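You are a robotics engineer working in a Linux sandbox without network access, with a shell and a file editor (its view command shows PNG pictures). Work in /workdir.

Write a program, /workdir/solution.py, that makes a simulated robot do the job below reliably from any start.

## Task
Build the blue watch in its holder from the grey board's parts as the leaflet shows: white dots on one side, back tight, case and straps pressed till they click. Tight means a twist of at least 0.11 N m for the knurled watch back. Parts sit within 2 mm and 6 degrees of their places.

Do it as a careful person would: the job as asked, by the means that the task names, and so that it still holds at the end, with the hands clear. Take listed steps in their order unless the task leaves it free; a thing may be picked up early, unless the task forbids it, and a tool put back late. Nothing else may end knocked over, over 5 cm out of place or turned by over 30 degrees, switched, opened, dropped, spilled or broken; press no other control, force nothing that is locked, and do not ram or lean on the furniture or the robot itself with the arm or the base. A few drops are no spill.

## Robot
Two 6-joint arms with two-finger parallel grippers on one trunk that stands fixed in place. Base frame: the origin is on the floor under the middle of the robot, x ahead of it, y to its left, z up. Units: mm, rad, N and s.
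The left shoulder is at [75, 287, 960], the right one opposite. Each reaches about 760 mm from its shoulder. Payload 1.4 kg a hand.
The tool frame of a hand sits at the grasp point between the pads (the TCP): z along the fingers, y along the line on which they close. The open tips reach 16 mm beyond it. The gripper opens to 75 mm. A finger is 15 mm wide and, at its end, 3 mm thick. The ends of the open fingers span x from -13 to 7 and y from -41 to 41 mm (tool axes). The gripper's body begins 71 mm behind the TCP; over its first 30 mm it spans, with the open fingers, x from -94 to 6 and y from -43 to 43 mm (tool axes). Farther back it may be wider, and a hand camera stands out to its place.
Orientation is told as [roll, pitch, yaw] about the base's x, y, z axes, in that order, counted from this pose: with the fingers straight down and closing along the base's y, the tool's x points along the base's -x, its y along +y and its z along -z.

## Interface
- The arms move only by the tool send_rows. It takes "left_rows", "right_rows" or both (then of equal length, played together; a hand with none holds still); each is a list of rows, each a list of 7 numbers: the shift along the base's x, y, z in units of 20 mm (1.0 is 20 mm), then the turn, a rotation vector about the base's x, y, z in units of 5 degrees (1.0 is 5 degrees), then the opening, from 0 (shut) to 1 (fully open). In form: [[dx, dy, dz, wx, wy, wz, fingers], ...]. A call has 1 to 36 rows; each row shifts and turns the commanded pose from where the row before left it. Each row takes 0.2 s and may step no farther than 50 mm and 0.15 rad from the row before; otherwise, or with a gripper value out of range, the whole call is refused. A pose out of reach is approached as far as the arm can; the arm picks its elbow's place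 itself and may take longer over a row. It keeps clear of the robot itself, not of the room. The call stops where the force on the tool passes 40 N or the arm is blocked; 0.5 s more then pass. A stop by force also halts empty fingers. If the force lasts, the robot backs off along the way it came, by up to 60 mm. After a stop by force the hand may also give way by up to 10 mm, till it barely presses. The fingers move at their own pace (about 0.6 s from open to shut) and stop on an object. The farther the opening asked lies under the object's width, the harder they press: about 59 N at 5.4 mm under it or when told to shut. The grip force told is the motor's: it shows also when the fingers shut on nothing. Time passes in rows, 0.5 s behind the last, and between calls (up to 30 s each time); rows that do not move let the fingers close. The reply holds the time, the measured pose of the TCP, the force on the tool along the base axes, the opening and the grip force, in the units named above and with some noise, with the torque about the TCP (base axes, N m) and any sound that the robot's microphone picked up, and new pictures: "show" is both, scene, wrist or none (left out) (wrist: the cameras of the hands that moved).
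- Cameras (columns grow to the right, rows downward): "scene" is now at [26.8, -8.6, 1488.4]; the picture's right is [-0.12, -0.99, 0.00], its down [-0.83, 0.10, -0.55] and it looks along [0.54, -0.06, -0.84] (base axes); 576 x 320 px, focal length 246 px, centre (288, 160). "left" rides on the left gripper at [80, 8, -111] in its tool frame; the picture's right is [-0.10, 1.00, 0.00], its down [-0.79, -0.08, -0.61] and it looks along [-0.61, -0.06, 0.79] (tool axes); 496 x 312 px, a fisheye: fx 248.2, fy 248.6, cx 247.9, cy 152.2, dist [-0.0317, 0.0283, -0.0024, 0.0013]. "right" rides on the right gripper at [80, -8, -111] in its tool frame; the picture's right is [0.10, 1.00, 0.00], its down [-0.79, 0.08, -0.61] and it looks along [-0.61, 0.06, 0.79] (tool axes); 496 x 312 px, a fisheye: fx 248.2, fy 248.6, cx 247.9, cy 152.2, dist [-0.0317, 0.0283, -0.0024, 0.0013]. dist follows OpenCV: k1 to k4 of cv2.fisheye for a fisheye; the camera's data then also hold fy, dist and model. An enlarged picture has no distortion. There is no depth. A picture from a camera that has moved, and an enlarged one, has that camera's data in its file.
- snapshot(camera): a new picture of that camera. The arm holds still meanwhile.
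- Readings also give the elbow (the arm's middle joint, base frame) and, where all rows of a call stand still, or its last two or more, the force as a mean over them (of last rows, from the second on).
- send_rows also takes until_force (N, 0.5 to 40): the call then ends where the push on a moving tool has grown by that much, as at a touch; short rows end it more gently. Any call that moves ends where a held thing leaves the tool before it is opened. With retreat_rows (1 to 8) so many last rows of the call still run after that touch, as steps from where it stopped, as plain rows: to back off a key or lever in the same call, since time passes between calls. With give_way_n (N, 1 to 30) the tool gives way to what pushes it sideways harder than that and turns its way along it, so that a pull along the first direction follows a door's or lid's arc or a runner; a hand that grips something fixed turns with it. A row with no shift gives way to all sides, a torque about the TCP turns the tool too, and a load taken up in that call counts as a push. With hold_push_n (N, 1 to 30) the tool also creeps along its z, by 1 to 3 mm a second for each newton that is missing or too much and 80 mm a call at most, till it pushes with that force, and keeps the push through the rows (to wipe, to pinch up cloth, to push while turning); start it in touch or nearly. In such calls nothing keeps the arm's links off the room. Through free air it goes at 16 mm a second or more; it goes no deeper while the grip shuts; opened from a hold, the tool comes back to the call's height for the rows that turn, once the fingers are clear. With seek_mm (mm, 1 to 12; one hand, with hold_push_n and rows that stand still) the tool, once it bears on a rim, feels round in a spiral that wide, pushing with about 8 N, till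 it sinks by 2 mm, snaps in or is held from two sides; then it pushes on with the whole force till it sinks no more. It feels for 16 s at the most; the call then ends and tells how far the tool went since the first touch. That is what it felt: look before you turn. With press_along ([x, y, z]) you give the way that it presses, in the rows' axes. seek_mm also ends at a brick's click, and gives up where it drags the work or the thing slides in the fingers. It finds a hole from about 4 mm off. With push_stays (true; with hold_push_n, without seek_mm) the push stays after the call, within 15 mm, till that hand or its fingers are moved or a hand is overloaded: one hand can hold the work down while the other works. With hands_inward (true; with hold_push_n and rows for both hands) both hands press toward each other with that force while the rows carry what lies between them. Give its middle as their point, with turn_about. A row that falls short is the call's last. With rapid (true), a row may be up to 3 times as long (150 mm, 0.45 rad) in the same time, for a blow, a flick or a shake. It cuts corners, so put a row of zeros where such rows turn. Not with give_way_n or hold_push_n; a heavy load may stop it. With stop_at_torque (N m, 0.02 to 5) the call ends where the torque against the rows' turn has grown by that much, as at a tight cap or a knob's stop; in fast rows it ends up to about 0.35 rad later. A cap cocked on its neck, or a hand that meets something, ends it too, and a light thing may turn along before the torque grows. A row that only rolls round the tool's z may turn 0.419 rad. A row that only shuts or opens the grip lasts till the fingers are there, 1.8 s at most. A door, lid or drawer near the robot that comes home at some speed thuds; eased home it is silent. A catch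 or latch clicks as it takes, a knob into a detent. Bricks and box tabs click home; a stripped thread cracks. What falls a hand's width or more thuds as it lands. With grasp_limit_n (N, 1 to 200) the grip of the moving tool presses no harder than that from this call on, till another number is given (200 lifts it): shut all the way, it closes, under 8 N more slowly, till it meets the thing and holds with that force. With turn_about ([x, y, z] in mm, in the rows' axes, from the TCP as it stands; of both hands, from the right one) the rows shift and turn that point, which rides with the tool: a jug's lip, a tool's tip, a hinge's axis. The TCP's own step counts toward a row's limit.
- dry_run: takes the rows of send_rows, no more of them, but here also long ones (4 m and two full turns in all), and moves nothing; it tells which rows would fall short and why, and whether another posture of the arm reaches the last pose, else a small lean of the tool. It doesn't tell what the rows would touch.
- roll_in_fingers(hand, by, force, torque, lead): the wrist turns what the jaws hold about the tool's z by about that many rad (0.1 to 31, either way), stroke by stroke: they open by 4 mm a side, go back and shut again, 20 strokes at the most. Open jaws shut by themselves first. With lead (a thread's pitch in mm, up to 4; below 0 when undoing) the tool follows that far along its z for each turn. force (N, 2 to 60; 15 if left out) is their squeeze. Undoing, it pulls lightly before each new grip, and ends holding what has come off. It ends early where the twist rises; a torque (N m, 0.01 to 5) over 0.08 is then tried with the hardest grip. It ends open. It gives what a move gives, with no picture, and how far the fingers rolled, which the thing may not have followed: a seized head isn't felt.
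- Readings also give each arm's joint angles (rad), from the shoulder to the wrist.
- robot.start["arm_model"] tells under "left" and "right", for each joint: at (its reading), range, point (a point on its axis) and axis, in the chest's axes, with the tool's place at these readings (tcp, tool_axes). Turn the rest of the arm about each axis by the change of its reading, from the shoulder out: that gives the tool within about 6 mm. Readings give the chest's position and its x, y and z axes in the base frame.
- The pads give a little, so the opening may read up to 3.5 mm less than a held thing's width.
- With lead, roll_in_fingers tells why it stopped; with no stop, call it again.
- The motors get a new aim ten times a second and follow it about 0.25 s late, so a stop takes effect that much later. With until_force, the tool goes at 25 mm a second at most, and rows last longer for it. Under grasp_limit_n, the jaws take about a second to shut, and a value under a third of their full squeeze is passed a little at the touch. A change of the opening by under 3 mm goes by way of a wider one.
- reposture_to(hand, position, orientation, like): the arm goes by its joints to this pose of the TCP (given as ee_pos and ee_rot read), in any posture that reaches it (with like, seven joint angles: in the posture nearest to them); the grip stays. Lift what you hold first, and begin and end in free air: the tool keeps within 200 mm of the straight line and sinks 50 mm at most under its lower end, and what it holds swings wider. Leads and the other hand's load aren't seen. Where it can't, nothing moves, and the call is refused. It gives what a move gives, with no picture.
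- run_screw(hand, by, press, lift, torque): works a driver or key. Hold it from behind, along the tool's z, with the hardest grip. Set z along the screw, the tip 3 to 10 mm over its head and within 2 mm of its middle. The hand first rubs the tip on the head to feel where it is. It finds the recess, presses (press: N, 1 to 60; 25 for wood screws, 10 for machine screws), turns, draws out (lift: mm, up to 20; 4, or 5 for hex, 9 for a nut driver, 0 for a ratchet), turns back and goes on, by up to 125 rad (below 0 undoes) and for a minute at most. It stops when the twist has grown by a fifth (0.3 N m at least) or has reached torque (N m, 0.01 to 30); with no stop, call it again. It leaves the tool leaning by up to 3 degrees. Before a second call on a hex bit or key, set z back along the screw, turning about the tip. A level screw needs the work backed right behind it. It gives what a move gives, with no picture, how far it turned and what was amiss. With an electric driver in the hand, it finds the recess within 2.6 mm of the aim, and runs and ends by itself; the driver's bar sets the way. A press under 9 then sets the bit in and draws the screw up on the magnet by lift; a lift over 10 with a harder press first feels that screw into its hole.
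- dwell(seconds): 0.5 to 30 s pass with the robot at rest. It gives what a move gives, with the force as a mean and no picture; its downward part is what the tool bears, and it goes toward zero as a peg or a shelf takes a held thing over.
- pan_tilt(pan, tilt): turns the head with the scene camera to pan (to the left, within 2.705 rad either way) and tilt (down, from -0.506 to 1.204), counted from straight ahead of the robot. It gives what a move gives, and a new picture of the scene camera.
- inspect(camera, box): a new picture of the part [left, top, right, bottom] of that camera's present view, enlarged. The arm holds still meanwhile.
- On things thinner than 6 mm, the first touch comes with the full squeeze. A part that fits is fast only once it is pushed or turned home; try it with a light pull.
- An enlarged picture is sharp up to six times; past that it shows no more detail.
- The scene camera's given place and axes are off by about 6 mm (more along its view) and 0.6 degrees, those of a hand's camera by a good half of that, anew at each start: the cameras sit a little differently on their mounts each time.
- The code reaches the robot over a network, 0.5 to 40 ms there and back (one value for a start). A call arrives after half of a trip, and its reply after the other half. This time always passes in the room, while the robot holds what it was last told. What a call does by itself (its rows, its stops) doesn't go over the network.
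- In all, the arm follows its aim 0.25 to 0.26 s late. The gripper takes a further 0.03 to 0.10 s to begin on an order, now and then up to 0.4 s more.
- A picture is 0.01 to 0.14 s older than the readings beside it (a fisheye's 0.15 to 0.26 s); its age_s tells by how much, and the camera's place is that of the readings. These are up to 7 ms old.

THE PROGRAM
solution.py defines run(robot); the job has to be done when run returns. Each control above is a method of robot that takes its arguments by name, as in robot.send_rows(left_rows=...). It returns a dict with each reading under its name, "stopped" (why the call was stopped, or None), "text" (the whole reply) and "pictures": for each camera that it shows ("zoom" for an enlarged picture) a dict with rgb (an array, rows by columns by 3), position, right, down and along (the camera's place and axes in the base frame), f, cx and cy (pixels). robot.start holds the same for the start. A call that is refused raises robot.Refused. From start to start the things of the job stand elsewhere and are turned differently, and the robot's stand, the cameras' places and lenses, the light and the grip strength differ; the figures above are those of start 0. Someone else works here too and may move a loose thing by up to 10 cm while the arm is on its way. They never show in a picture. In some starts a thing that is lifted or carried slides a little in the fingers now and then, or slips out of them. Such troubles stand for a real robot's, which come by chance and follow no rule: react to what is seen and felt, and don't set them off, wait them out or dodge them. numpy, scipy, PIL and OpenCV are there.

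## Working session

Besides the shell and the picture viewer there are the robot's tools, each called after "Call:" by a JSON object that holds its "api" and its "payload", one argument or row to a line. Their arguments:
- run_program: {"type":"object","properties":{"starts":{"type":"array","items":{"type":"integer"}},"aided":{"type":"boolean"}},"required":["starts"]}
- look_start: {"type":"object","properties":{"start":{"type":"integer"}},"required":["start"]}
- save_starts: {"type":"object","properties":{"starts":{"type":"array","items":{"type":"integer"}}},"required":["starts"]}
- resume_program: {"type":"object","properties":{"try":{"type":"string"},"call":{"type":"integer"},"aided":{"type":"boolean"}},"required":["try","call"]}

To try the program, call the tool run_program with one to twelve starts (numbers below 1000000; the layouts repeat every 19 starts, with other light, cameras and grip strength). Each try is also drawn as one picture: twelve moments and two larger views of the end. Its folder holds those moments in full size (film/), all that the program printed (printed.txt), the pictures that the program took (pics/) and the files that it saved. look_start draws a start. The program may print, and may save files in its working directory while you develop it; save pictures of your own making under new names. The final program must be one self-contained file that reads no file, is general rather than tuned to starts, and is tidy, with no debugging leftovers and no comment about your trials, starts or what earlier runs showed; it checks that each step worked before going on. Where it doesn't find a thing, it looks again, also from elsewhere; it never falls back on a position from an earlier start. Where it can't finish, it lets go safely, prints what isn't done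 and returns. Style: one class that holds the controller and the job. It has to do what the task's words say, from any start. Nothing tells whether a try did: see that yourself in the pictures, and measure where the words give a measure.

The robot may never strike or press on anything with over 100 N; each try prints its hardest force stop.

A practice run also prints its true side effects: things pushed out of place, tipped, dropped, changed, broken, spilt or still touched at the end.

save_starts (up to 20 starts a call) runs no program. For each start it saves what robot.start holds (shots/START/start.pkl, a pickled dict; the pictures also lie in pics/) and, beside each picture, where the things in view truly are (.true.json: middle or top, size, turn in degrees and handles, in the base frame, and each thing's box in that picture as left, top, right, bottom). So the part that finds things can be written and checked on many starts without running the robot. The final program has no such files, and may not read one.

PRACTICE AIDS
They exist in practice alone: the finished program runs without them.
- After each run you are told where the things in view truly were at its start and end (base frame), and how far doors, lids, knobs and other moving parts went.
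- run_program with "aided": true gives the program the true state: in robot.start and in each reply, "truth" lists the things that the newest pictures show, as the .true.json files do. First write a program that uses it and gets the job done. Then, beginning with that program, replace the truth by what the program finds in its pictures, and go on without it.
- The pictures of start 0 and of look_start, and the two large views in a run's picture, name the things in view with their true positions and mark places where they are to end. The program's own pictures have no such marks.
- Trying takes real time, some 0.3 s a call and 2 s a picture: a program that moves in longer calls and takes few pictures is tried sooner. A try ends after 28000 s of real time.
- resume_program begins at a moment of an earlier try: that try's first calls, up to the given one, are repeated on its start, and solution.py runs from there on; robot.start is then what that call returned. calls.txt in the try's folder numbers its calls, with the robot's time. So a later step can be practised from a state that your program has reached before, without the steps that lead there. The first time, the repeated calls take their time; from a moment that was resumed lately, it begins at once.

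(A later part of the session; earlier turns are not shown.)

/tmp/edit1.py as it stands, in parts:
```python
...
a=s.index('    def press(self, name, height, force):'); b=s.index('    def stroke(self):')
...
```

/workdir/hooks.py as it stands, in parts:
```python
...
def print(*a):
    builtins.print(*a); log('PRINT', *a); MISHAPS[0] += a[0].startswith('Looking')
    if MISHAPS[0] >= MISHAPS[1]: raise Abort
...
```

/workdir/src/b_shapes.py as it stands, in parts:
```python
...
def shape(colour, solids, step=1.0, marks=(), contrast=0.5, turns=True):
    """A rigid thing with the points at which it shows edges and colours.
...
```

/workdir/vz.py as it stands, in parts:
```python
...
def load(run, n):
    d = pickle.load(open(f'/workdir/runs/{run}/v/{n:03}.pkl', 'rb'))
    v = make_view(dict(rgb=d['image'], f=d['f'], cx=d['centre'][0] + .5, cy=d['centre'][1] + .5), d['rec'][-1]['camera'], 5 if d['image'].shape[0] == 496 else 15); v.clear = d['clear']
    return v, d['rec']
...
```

View /workdir/runs/053_start143/film.png

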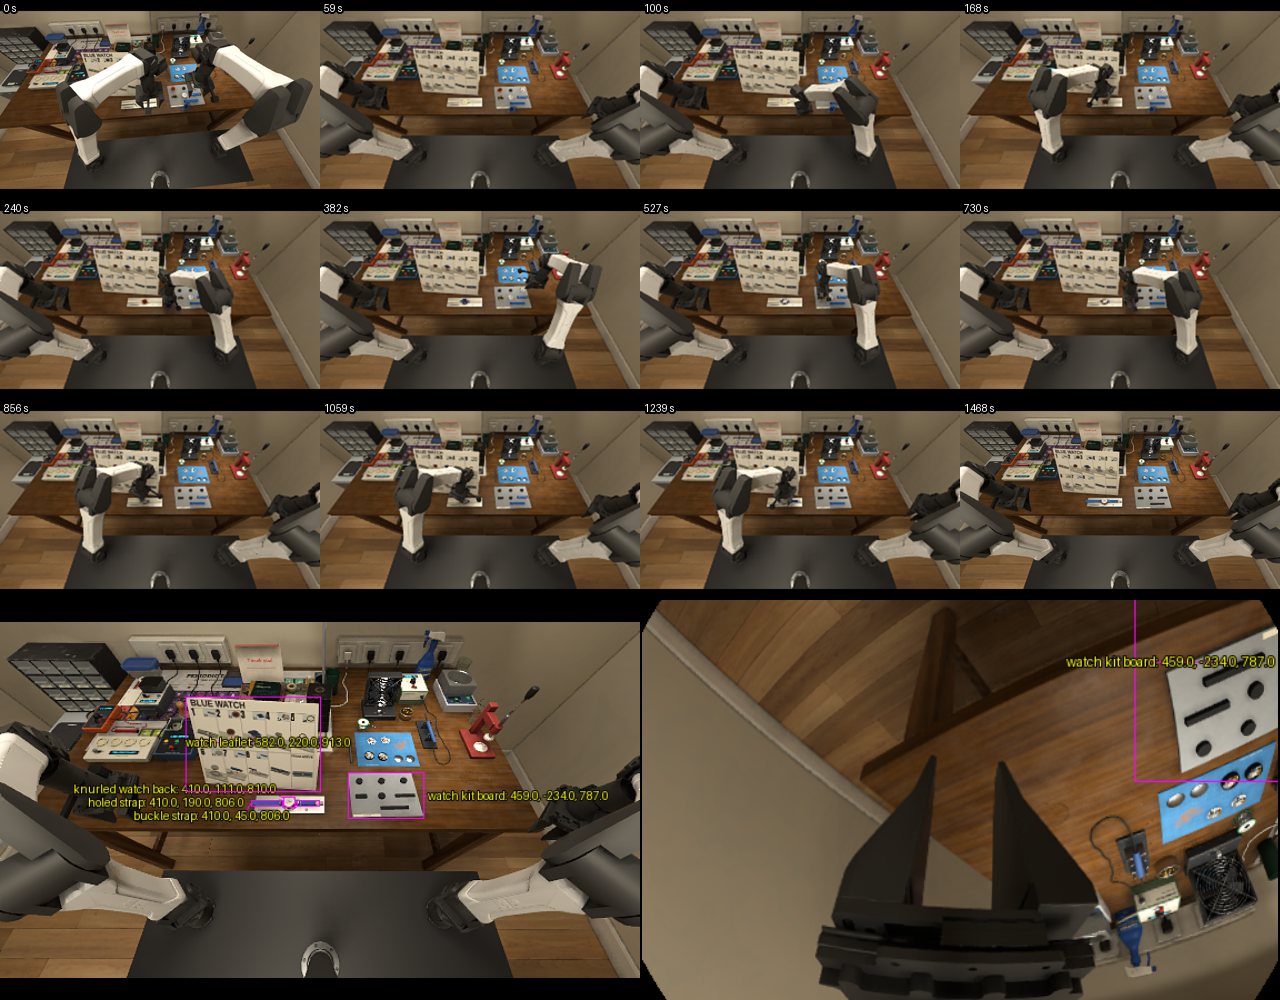

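```bash
cd /workdir && ls runs/053_start143/pics | sed -n '1,12p;250,260p'; python3 - <<'EOF'
import glob, json, numpy as np, cv2
f=sorted(glob.glob('runs/053_start143/pics/*.json'))[40]; print(f, open(f).read()[:500])
EOF
```

```text
000_left.json
000_left.png
000_right.json
000_right.png
000_scene.json
000_scene.png
005_scene.json
005_scene.png
006_zoom.json
006_zoom.png
007_zoom.json
007_zoom.png
938_zoom.png
946_zoom.json
946_zoom.png
952_zoom.json
952_zoom.png
976_zoom.json
976_zoom.png
992_zoom.json
992_zoom.png
998_zoom.json
998_zoom.png
runs/053_start143/pics/218_zoom.json {"position": [418.8, 201.1, 922.7], "right": [0.9868, -0.1461, 0.0701], "down": [-0.1513, -0.6757, 0.7215], "along": [-0.0581, -0.7227, -0.6888], "f": 574.0, "cx": 267.1, "cy": 349.8, "age_s": 0.16}
```

```bash
cd /workdir && cat > t69.py <<'EOF'
import glob, json, numpy as np, cv2, sys
H={135:(410,160),136:(460,160),137:(410,210),138:(460,110),139:(410,60),140:(460,110),141:(460,210),142:(460,110),143:(410,110),144:(460,160),145:(460,10),146:(460,160)}
rows=[[],[]]
for s,h in H.items():
    seq=[]
    for f in sorted(glob.glob(f'runs/053_start{s}/pics/*_zoom.json'), key=lambda f:int(f.split('/')[-1].split('_')[0])):
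        j=json.load(open(f)); p=np.array(j['position'])
        if p[2]>1100: seq.append(None); continue
        im=cv2.imread(f[:-4]+'png'); d=np.array([*h,803])-p
        x,y,z=d@j['right'],d@j['down'],d@j['along']; u,v=j['cx']+j['f']*x/z,j['cy']+j['f']*y/z
        ok=z>0 and 20<u<im.shape[1]-20 and 20<v<im.shape[0]-20 and z<260 and j['f']>380
        if not ok: seq.append(None); continue
        b,g,r=cv2.split(im.astype(float)); yel=((g-b)/(g+b+5)>0.5)&(g/(r+1)>0.66)&(g>50)
        seq.append((f,im,yel.sum(),p[2]))
    groups=[];cur=[]
    for e in seq+[None]:
        if e is None:
            if cur: groups.append(cur); cur=[]
        else: cur.append(e)
    ends=[g[-1] for g in groups if len(g)>=3]
    ring=max(ends,key=lambda e:e[2])
    for k,e in enumerate((ring,ends[-1])):
        im=(255*(cv2.resize(e[1],(310,310))/255.)**.75).astype('u1'); cv2.putText(im,f"{s} {e[0].split('/')[-1][:4]}",(4,16),0,.55,(0,255,255),1); rows[k].append(im)
for k,n in enumerate(('ring','end')):
    cv2.imwrite(f'tmp/{n}.jpg',np.vstack([np.hstack(rows[k][i:i+4]) for i in (0,4,8)]))
EOF
python3 t69.py
```

```text
(no output)
```

View /workdir/tmp/ring.jpg

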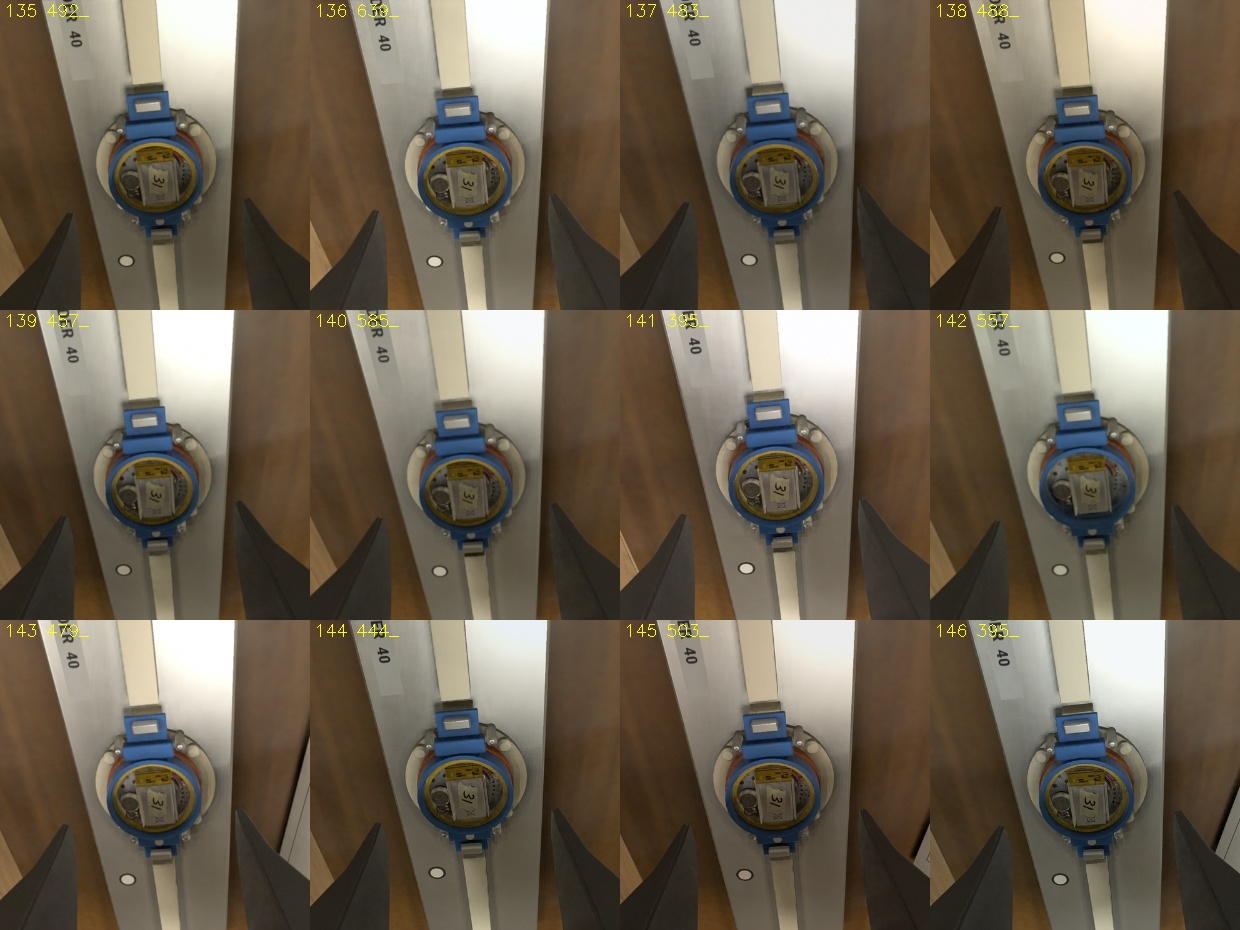

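View /workdir/tmp/end.jpg

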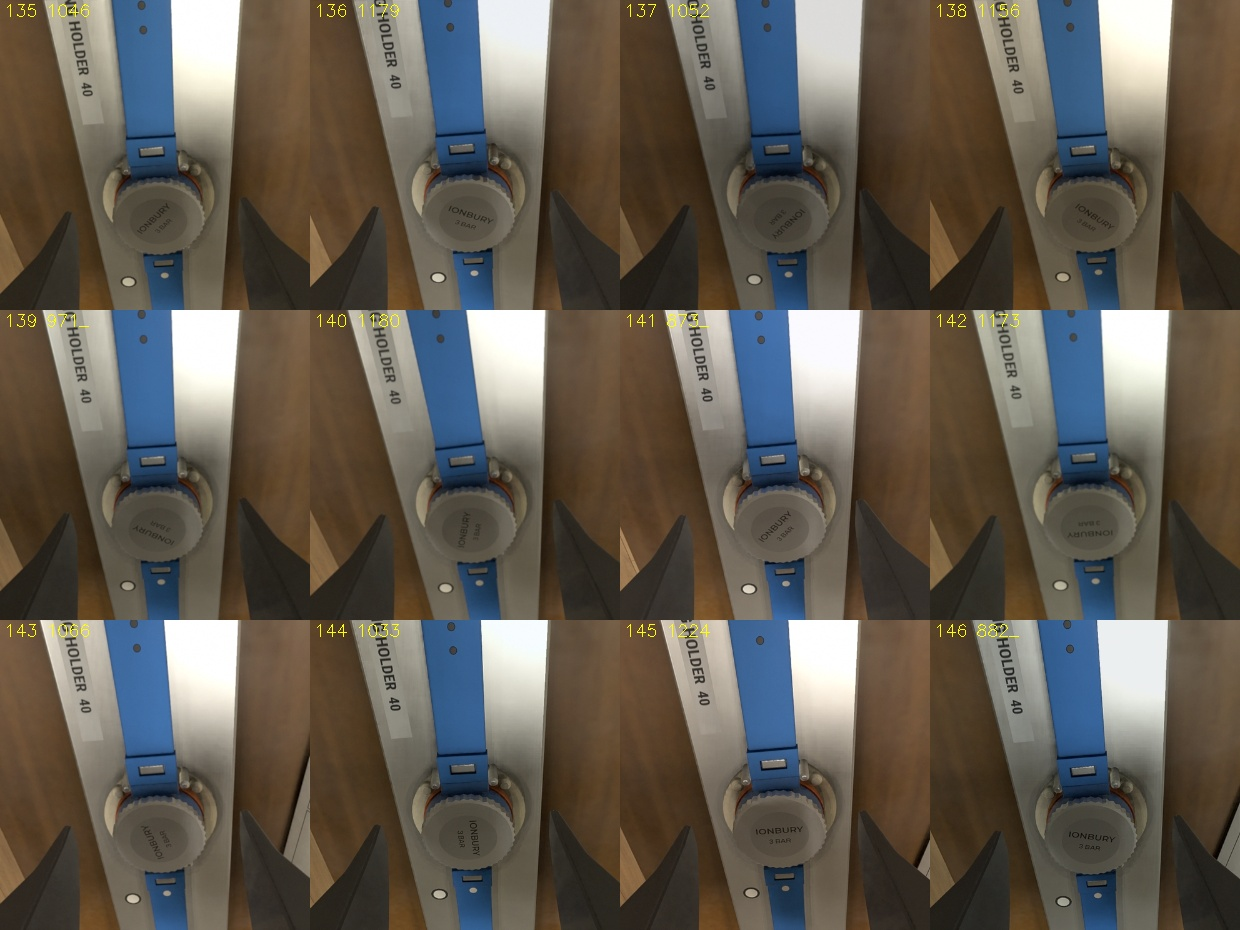

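```bash
cd /workdir && python3 - <<'EOF'
import glob, numpy as np, cv2
def sheet(run,lo,hi,out,cols=6,sz=200):
    ims=[]
    for f in sorted(glob.glob(f'runs/{run}/pics/*_zoom.png'), key=lambda f:int(f.split('/')[-1].split('_')[0])):
        n=int(f.split('/')[-1].split('_')[0])
        if lo<=n<=hi:
            im=cv2.imread(f); im=(255*(cv2.resize(im,(sz,sz),interpolation=cv2.INTER_AREA)/255.)**.75).astype('u1'); cv2.putText(im,str(n),(4,16),0,.55,(0,255,255),1); ims.append(im)
    while len(ims)%cols: ims.append(ims[0]*0)
    cv2.imwrite(out,np.vstack([np.hstack(ims[i:i+cols]) for i in range(0,len(ims),cols)])); print(len(ims))
sheet('053_start142',557,780,'tmp/a.jpg')
sheet('053_start143',330,480,'tmp/b.jpg')
EOF
```

```text
30
24
```

View /workdir/tmp/a.jpg

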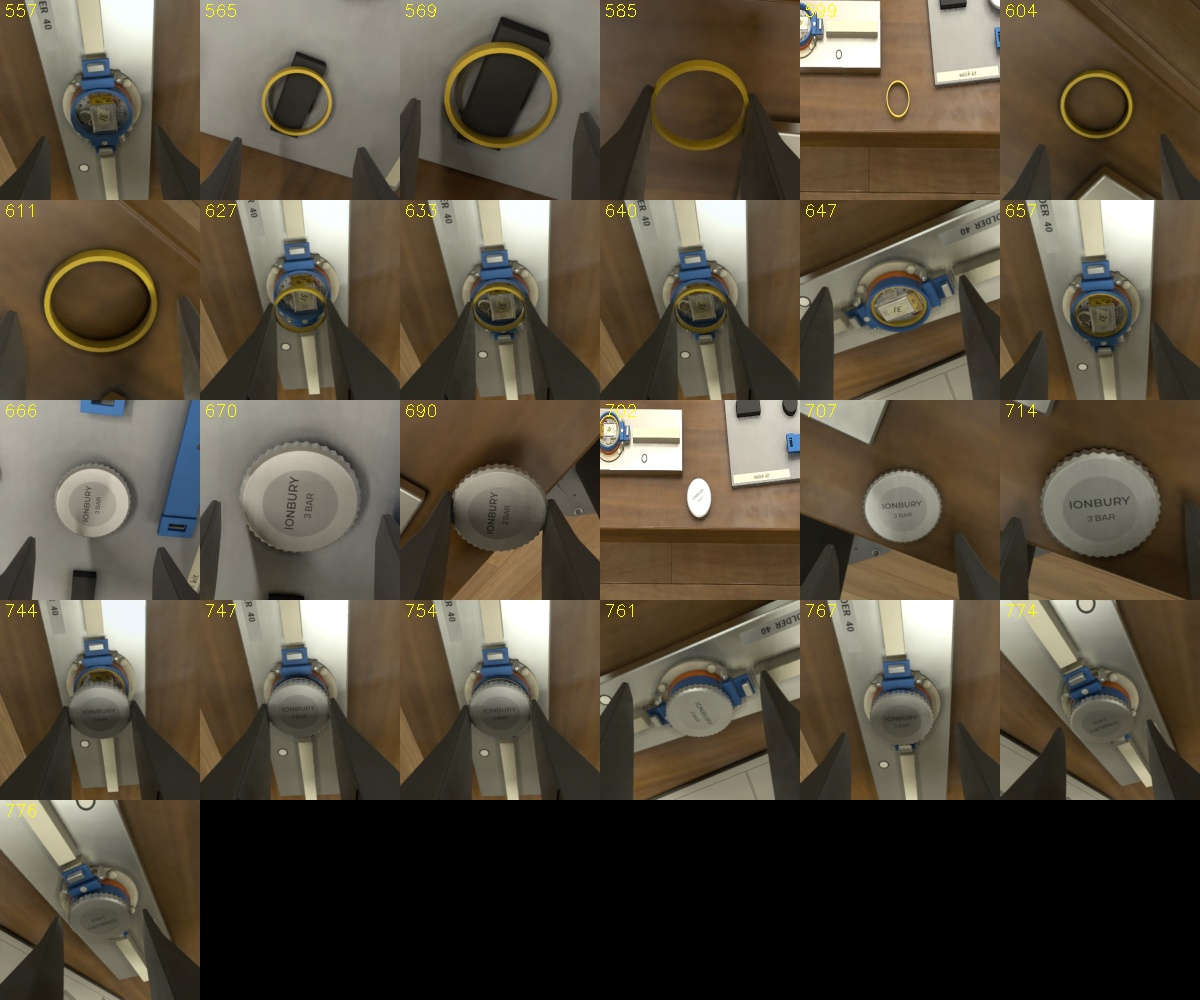

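View /workdir/tmp/b.jpg

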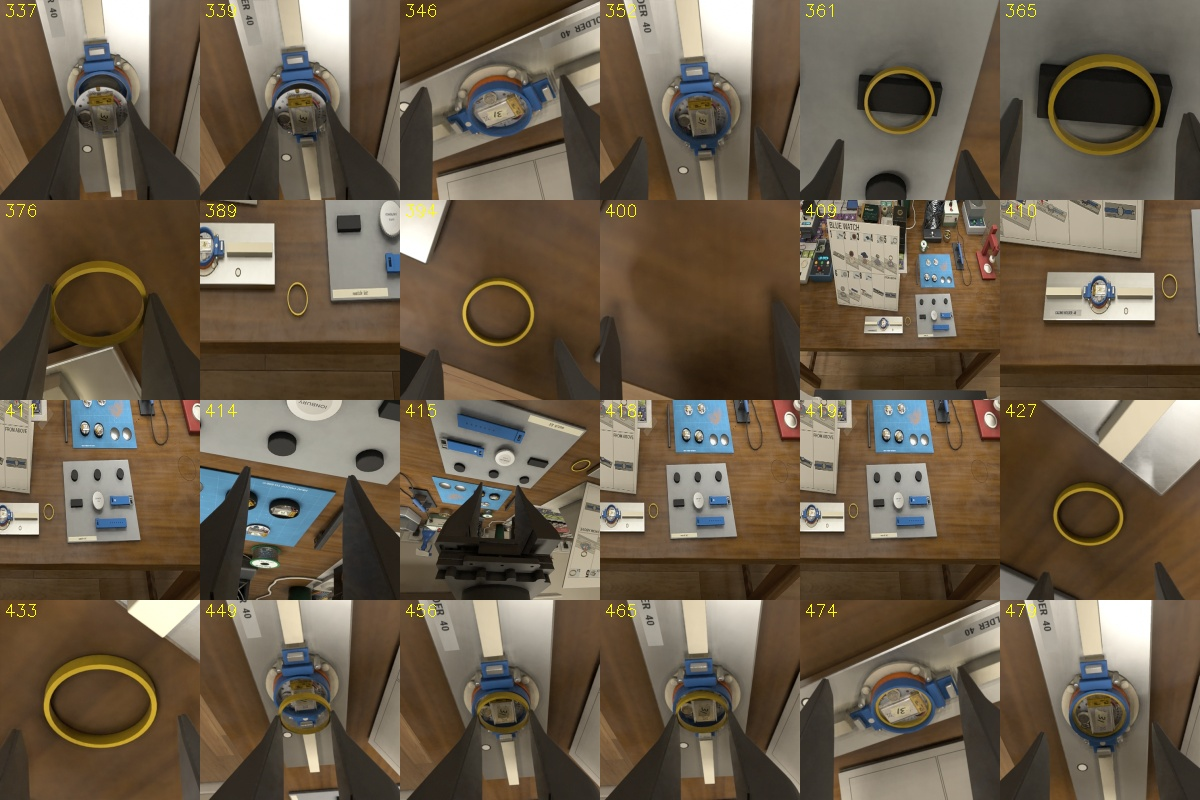

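Call:
{"api": "run_program", "payload": {
  "starts": [147,148,149,150,151,152,153]
}}

```text
start 147: the program ran to its end; ended at 1493 s after 1092 calls; force stops 0; side effects: none; picture: runs/054_start147/film.png
truly, at the start (base frame, mm): orange bezel middle [510.0, 10.0, 797.0], turned -90.0 degrees; round display board middle [510.0, -160.0, 798.0], turned -90.0 degrees; yellow retaining ring middle [443.0, 10.0, 797.0], turned -90.0 degrees; blue watch case middle [341.0, -116.0, 787.0], turned 99.0 degrees; knurled watch back middle [443.0, -65.0, 798.0], turned -90.0 degrees; buckle strap middle [443.0, -149.0, 797.0], turned -90.0 degrees; holed strap middle [393.0, -102.0, 797.0], turned 90.0 degrees; watch holder middle [410.0, 210.0, 793.0], turned -90.0 degrees; watch kit board middle [455.0, -75.0, 787.0], turned -90.0 degrees; watch leaflet middle [594.0, 310.0, 913.0], turned -91.0 degrees; circuit board middle [635.0, -155.0, 790.0], turned -55.0 degrees; open watch head middle [635.0, -155.0, 789.0], turned -90.0 degrees; circuit board middle [640.0, -100.0, 790.0], turned -90.0 degrees; open watch head middle [640.0, -100.0, 789.0], turned -90.0 degrees; case back middle [630.0, -220.0, 785.0], turned -90.0 degrees; smudged case back middle [630.0, -268.0, 785.0], turned -90.0 degrees
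truly, at the end (base frame, mm): orange bezel middle [410.0, 210.0, 798.0], turned -139.0 degrees; round display board middle [410.0, 209.0, 802.0], turned -93.0 degrees; blue watch case middle [410.0, 210.0, 803.0], turned -91.0 degrees; knurled watch back middle [410.0, 210.0, 810.0], turned 75.0 degrees; buckle strap middle [409.0, 143.0, 806.0], turned -91.0 degrees; holed strap middle [411.0, 289.0, 806.0], turned -91.0 degrees; watch holder middle [410.0, 210.0, 793.0], turned -90.0 degrees; watch leaflet middle [594.0, 310.0, 913.0], turned -91.0 degrees
truly, parts that move: test jig power switch slides from 0 (shut) to 12 (open) mm: 0 at the start, 0 to 0 on the way, 0 at the end; top gift box lid turns from 0 (shut) to 150 (open) degrees: -0 at the start, -0 to -0 on the way, -0 at the end; press ram slides from 0 (shut) to 42 (open) mm: 0 at the start, 0 to 0 on the way, 0 at the end; press lever turns from 0 (shut) to 90 (open) degrees: -0 at the start, -0 to -0 on the way, -0 at the end
The watch is built.

start 148: the program ran to its end; ended at 1650 s after 1159 calls; force stops 0; side effects: none; picture: runs/054_start148/film.png
truly, at the start (base frame, mm): orange bezel middle [505.0, -134.0, 797.0], turned -84.0 degrees; round display board middle [523.0, -303.0, 798.0], turned -84.0 degrees; blue watch case middle [507.0, -505.0, 786.0], turned 148.0 degrees; knurled watch back middle [446.0, -215.0, 798.0], turned -84.0 degrees; buckle strap middle [455.0, -299.0, 797.0], turned -84.0 degrees; holed strap middle [400.0, -257.0, 797.0], turned 96.0 degrees; watch holder middle [410.0, 60.0, 793.0], turned -90.0 degrees; watch kit board middle [459.0, -224.0, 787.0], turned -84.0 degrees; watch leaflet middle [633.0, 162.0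, 913.0], turned -92.0 degrees; circuit board middle [635.0, -305.0, 790.0], turned -55.0 degrees; open watch head middle [635.0, -305.0, 789.0], turned -90.0 degrees; circuit board middle [640.0, -250.0, 790.0], turned -90.0 degrees; open watch head middle [640.0, -250.0, 789.0], turned -90.0 degrees; case back middle [630.0, -370.0, 785.0], turned -90.0 degrees; smudged case back middle [630.0, -418.0, 785.0], turned -90.0 degrees
truly, at the end (base frame, mm): orange bezel middle [410.0, 59.0, 798.0], turned -106.0 degrees; round display board middle [410.0, 59.0, 802.0], turned -91.0 degrees; blue watch case middle [410.0, 59.0, 803.0], turned -91.0 degrees; knurled watch back middle [410.0, 59.0, 810.0], turned -167.0 degrees; buckle strap middle [408.0, -7.0, 806.0], turned -92.0 degrees; holed strap middle [411.0, 138.0, 806.0], turned -91.0 degrees; test jig power switch middle [645.0, 541.0, 827.0], slid to 0.0 (shut 0.0, open 12.0); watch kit board middle [459.0, -224.0, 787.0], turned -84.0 degrees
truly, parts that move: test jig power switch slides from 0 (shut) to 12 (open) mm: 0 at the start, 0 to 0 on the way, 0 at the end; test jig erase button slides from 0 (shut) to 2 (open) mm: -0 at the start, -0 to -0 on the way, -0 at the end; top gift box lid turns from 0 (shut) to 150 (open) degrees: -0 at the start, -0 to -0 on the way, -0 at the end; press ram slides from 0 (shut) to 42 (open) mm: 0 at the start, 0 to 0 on the way, 0 at the end
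The watch is built.

start 149: the program ran to its end; ended at 1829 s after 1237 calls; force stops 0; side effects: none; picture: runs/054_start149/film.png
truly, at the start (base frame, mm): orange bezel middle [525.0, -331.0, 797.0], turned -94.0 degrees; round display board middle [514.0, -501.0, 798.0], turned -94.0 degrees; yellow retaining ring middle [459.0, -327.0, 797.0], turned -94.0 degrees; blue watch case middle [369.0, -351.0, 791.0], turned 54.0 degrees; knurled watch back middle [453.0, -401.0, 798.0], turned -94.0 degrees; buckle strap middle [448.0, -486.0, 797.0], turned -94.0 degrees; holed strap middle [401.0, -435.0, 797.0], turned 86.0 degrees; watch holder middle [410.0, 10.0, 793.0], turned -90.0 degrees; watch leaflet middle [608.0, 95.0, 913.0], turned -87.0 degrees; watch kit board middle [465.0, -412.0, 787.0], turned -94.0 degrees; test jig power switch middle [645.0, 491.0, 827.0], slid to 0.0 (shut 0.0, open 12.0)
truly, at the end (base frame, mm): orange bezel middle [410.0, 11.0, 798.0], turned 105.0 degrees; round display board middle [410.0, 11.0, 802.0], turned -87.0 degrees; yellow retaining ring middle [410.0, 11.0, 804.0], turned 164.0 degrees; blue watch case middle [410.0, 11.0, 803.0], turned -89.0 degrees; knurled watch back middle [410.0, 11.0, 810.0], turned -13.0 degrees; buckle strap middle [411.0, -55.0, 806.0], turned -89.0 degrees; holed strap middle [411.0, 90.0, 806.0], turned -91.0 degrees; watch kit board middle [465.0, -412.0, 787.0], turned -94.0 degrees
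truly, parts that move: test jig power switch slides from 0 (shut) to 12 (open) mm: 0 at the start, 0 to 0 on the way, 0 at the end; top gift box lid turns from 0 (shut) to 150 (open) degrees: -0 at the start, -0 to -0 on the way, -0 at the end; test jig flash button slides from 0 (shut) to 2 (open) mm: -0 at the start, -0 to -0 on the way, -0 at the end
Looking again, since the right hand missed the case.
The watch is built.

start 150: the program ran to its end; ended at 1212 s after 857 calls; force stops 0; side effects: none; picture: runs/054_start150/film.png
truly, at the start (base frame, mm): orange bezel middle [505.0, 6.0, 797.0], turned -91.0 degrees; round display board middle [504.0, -164.0, 798.0], turned -91.0 degrees; yellow retaining ring middle [438.0, 7.0, 797.0], turned -91.0 degrees; blue watch case middle [354.0, -10.0, 792.0], turned -22.0 degrees; knurled watch back middle [438.0, -68.0, 798.0], turned -91.0 degrees; buckle strap middle [437.0, -153.0, 797.0], turned -91.0 degrees; holed strap middle [387.0, -105.0, 797.0], turned 89.0 degrees; watch holder middle [410.0, 210.0, 793.0], turned -90.0 degrees; watch kit board middle [449.0, -78.0, 787.0], turned -91.0 degrees; watch leaflet middle [620.0, 333.0, 913.0], turned -96.0 degrees; press ram middle [680.0, -565.0, 883.0], slid to 0.0 (shut 0.0, open 42.0)
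truly, at the end (base frame, mm): orange bezel middle [410.0, 209.0, 798.0], turned -120.0 degrees; round display board middle [410.0, 210.0, 802.0], turned -92.0 degrees; yellow retaining ring middle [410.0, 210.0, 804.0], turned 118.0 degrees; blue watch case middle [410.0, 209.0, 803.0], turned -91.0 degrees; knurled watch back middle [410.0, 209.0, 810.0], turned 47.0 degrees; buckle strap middle [409.0, 143.0, 806.0], turned -91.0 degrees; holed strap middle [411.0, 288.0, 806.0], turned -92.0 degrees; watch holder middle [410.0, 210.0, 793.0], turned -90.0 degrees; watch leaflet middle [620.0, 333.0, 913.0], turned -96.0 degrees
truly, parts that move: press ram slides from 0 (shut) to 42 (open) mm: 0 at the start, 0 to 0 on the way, 0 at the end; test jig power switch slides from 0 (shut) to 12 (open) mm: 0 at the start, 0 to 0 on the way, 0 at the end; bottom gift box lid turns from 0 (shut) to 150 (open) degrees: -0 at the start, -0 to -0 on the way, -0 at the end; press lever turns from 0 (shut) to 90 (open) degrees: -0 at the start, -0 to -0 on the way, -0 at the end
The watch is built.

start 151: the program ran to its end; ended at 1255 s after 869 calls; force stops 0; side effects: none; picture: runs/054_start151/film.png
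truly, at the start (base frame, mm): orange bezel middle [531.0, -13.0, 797.0], turned -95.0 degrees; round display board middle [515.0, -183.0, 798.0], turned -95.0 degrees; yellow retaining ring middle [464.0, -7.0, 797.0], turned -95.0 degrees; blue watch case middle [368.0, -112.0, 791.0], turned -132.0 degrees; knurled watch back middle [457.0, -82.0, 798.0], turned -95.0 degrees; buckle strap middle [450.0, -166.0, 797.0], turned -95.0 degrees; holed strap middle [404.0, -114.0, 797.0], turned 85.0 degrees; watch holder middle [410.0, 210.0, 793.0], turned -90.0 degrees; watch kit board middle [468.0, -93.0, 787.0], turned -95.0 degrees; watch leaflet middle [605.0, 321.0, 913.0], turned -92.0 degrees; press ram middle [680.0, -565.0, 883.0], slid to 0.0 (shut 0.0, open 42.0)
truly, at the end (base frame, mm): orange bezel middle [410.0, 210.0, 798.0], turned -148.0 degrees; round display board middle [410.0, 209.0, 802.0], turned -89.0 degrees; yellow retaining ring middle [410.0, 210.0, 804.0], turned 105.0 degrees; blue watch case middle [410.0, 210.0, 803.0], turned -90.0 degrees; knurled watch back middle [410.0, 210.0, 810.0], turned 46.0 degrees; buckle strap middle [410.0, 143.0, 806.0], turned -90.0 degrees; holed strap middle [409.0, 289.0, 806.0], turned -90.0 degrees; watch holder middle [410.0, 210.0, 793.0], turned -90.0 degrees; watch leaflet middle [605.0, 321.0, 913.0], turned -92.0 degrees
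truly, parts that move: press ram slides from 0 (shut) to 42 (open) mm: 0 at the start, 0 to 0 on the way, 0 at the end; bottom gift box lid turns from 0 (shut) to 150 (open) degrees: -0 at the start, -0 to -0 on the way, -0 at the end; top gift box lid turns from 0 (shut) to 150 (open) degrees: -0 at the start, -0 to -0 on the way, -0 at the end; press lever turns from 0 (shut) to 90 (open) degrees: -0 at the start, -0 to -0 on the way, -0 at the end
The watch is built.

start 152: the program ran to its end; ended at 1506 s after 1023 calls; force stops 0; side effects: none; picture: runs/054_start152/film.png
truly, at the start (base frame, mm): orange bezel middle [578.0, -78.0, 797.0], turned -100.0 degrees; round display board middle [549.0, -245.0, 798.0], turned -100.0 degrees; yellow retaining ring middle [512.0, -66.0, 797.0], turned -100.0 degrees; blue watch case middle [421.0, -99.0, 792.0], turned 133.0 degrees; knurled watch back middle [499.0, -140.0, 798.0], turned -100.0 degrees; buckle strap middle [485.0, -223.0, 797.0], turned -100.0 degrees; holed strap middle [443.0, -168.0, 797.0], turned 80.0 degrees; watch holder middle [460.0, 160.0, 793.0], turned -90.0 degrees; watch kit board middle [509.0, -152.0, 787.0], turned -100.0 degrees; watch leaflet middle [629.0, 238.0, 913.0], turned -84.0 degrees
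truly, at the end (base frame, mm): orange bezel middle [460.0, 159.0, 798.0], turned 104.0 degrees; yellow retaining ring middle [460.0, 159.0, 804.0], turned -44.0 degrees; blue watch case middle [460.0, 159.0, 803.0], turned -91.0 degrees; knurled watch back middle [460.0, 159.0, 810.0], turned -132.0 degrees; buckle strap middle [459.0, 93.0, 806.0], turned -91.0 degrees; holed strap middle [462.0, 238.0, 806.0], turned -92.0 degrees; watch holder middle [460.0, 160.0, 793.0], turned -90.0 degrees
truly, parts that move: bottom gift box lid turns from 0 (shut) to 150 (open) degrees: -0 at the start, -0 to -0 on the way, -0 at the end; top gift box lid turns from 0 (shut) to 150 (open) degrees: -0 at the start, -0 to -0 on the way, -0 at the end; press ram slides from 0 (shut) to 42 (open) mm: 0 at the start, 0 to 0 on the way, 0 at the end; press lever turns from 0 (shut) to 90 (open) degrees: -0 at the start, -0 to -0 on the way, -0 at the end
The watch is built.

start 153: the program ran to its end; ended at 1478 s after 1048 calls; force stops 0; side effects: none; picture: runs/054_start153/film.png
truly, at the start (base frame, mm): orange bezel middle [510.0, -34.0, 797.0], turned -89.0 degrees; round display board middle [514.0, -204.0, 798.0], turned -89.0 degrees; yellow retaining ring middle [443.0, -36.0, 797.0], turned -89.0 degrees; blue watch case middle [405.0, -383.0, 786.0], turned -21.0 degrees; knurled watch back middle [445.0, -111.0, 798.0], turned -89.0 degrees; buckle strap middle [447.0, -195.0, 797.0], turned -89.0 degrees; holed strap middle [396.0, -149.0, 797.0], turned 91.0 degrees; watch kit board middle [457.0, -121.0, 787.0], turned -89.0 degrees; watch holder middle [410.0, 160.0, 793.0], turned -90.0 degrees; circuit board middle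 [635.0, -205.0, 790.0], turned -55.0 degrees; open watch head middle [635.0, -205.0, 789.0], turned -90.0 degrees; circuit board middle [640.0, -150.0, 790.0], turned -90.0 degrees; open watch head middle [640.0, -150.0, 789.0], turned -90.0 degrees; case back middle [630.0, -270.0, 785.0], turned -90.0 degrees; watch leaflet middle [592.0, 276.0, 913.0], turned -96.0 degrees; antistatic brush middle [669.0, -75.0, 786.0], turned 0.0 degrees
truly, at the end (base frame, mm): orange bezel middle [410.0, 160.0, 798.0], turned 120.0 degrees; round display board middle [410.0, 160.0, 802.0], turned -91.0 degrees; yellow retaining ring middle [410.0, 160.0, 804.0], turned -122.0 degrees; blue watch case middle [410.0, 160.0, 803.0], turned -91.0 degrees; knurled watch back middle [410.0, 160.0, 810.0], turned 76.0 degrees; buckle strap middle [409.0, 94.0, 806.0], turned -91.0 degrees; holed strap middle [411.0, 239.0, 806.0], turned -91.0 degrees; watch leaflet middle [592.0, 276.0, 913.0], turned -96.0 degrees; watch holder middle [410.0, 160.0, 793.0], turned -90.0 degrees; test jig power switch middle [645.0, 641.0, 827.0], slid to 0.0 (shut 0.0, open 12.0)
truly, parts that move: test jig power switch slides from 0 (shut) to 12 (open) mm: 0 at the start, 0 to 0 on the way, 0 at the end; press ram slides from 0 (shut) to 42 (open) mm: 0 at the start, 0 to 0 on the way, 0 at the end; press lever turns from 0 (shut) to 90 (open) degrees: -0 at the start, -0 to -0 on the way, -0 at the end; top gift box lid turns from 0 (shut) to 150 (open) degrees: -0 at the start, -0 to -0 on the way, -0 at the end
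The watch is built.
```

```bash
cd /workdir && sed -e 's/^H=.*/H={147:(410,210),148:(410,60),149:(410,10),150:(410,210),151:(410,210),152:(460,160),153:(410,160)}/' -e 's/053_/054_/' -e '/^for k,n in/,$d' t69.py > t70.py && cat >> t70.py <<'EOF'
r=[x+[x[0]*0] for x in rows]
cv2.imwrite('tmp/c.jpg',np.vstack([np.hstack(r[k][i:i+4]) for k in (0,1) for i in (0,4)]))
EOF
python3 t70.py; python3 - <<'EOF'
import glob, numpy as np, cv2
def sheet(run,lo,hi,out,cols=6,sz=200):
    ims=[]
    for f in sorted(glob.glob(f'runs/{run}/pics/*_zoom.png'), key=lambda f:int(f.split('/')[-1].split('_')[0])):
        n=int(f.split('/')[-1].split('_')[0])
        if lo<=n<=hi:
            im=cv2.imread(f); im=(255*(cv2.resize(im,(sz,sz),interpolation=cv2.INTER_AREA)/255.)**.75).astype('u1'); cv2.putText(im,str(n),(4,16),0,.55,(0,255,255),1); ims.append(im)
    while len(ims)%cols: ims.append(ims[0]*0)
    cv2.imwrite(out,np.vstack([np.hstack(ims[i:i+cols]) for i in range(0,len(ims),cols)])); print(len(ims))
sheet('054_start149',110,260,'tmp/b.jpg')
EOF
cmp solution.py tmp/final_053.py && cmp solution.py runs/054_start153/solution.py && echo same; grep -c "^class " solution.py
```

```text
30
same
1
```

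View /workdir/tmp/c.jpg

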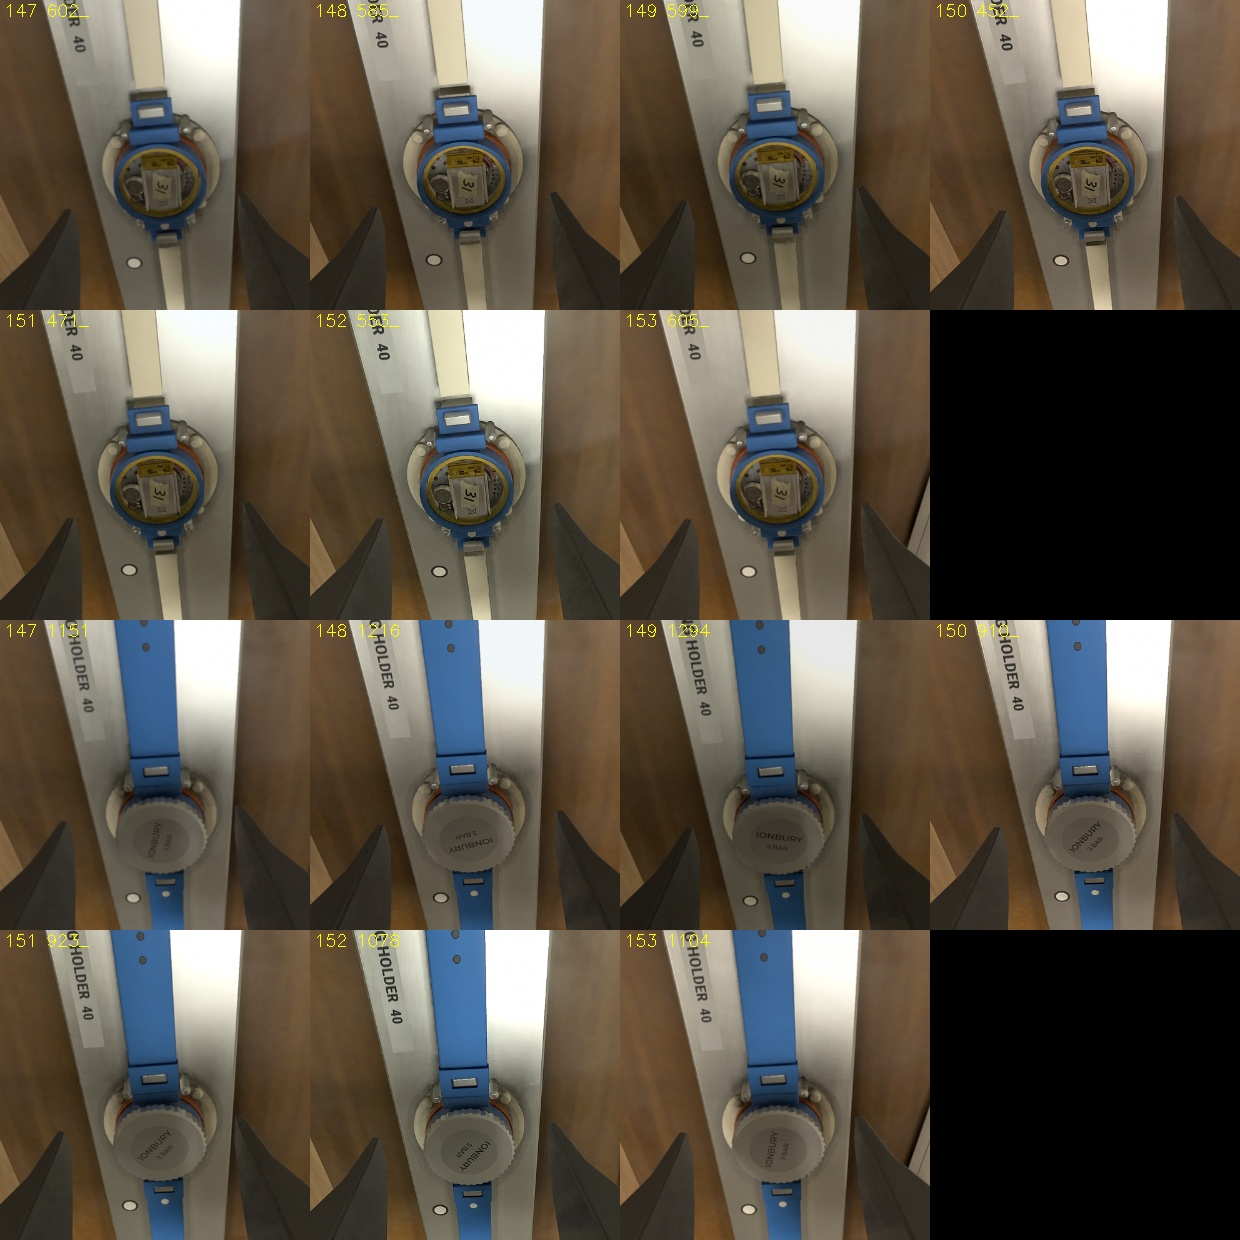

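View /workdir/tmp/b.jpg

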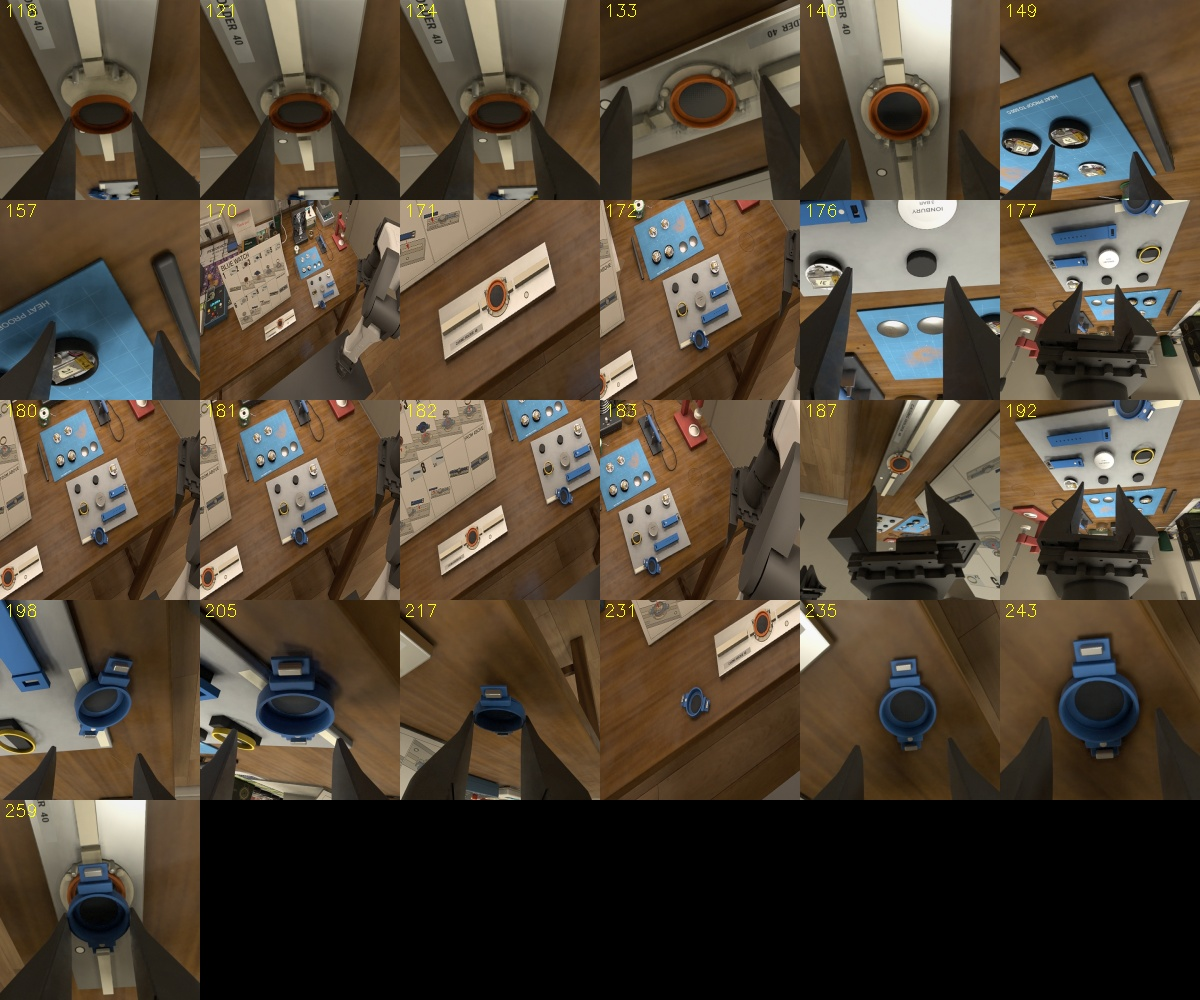

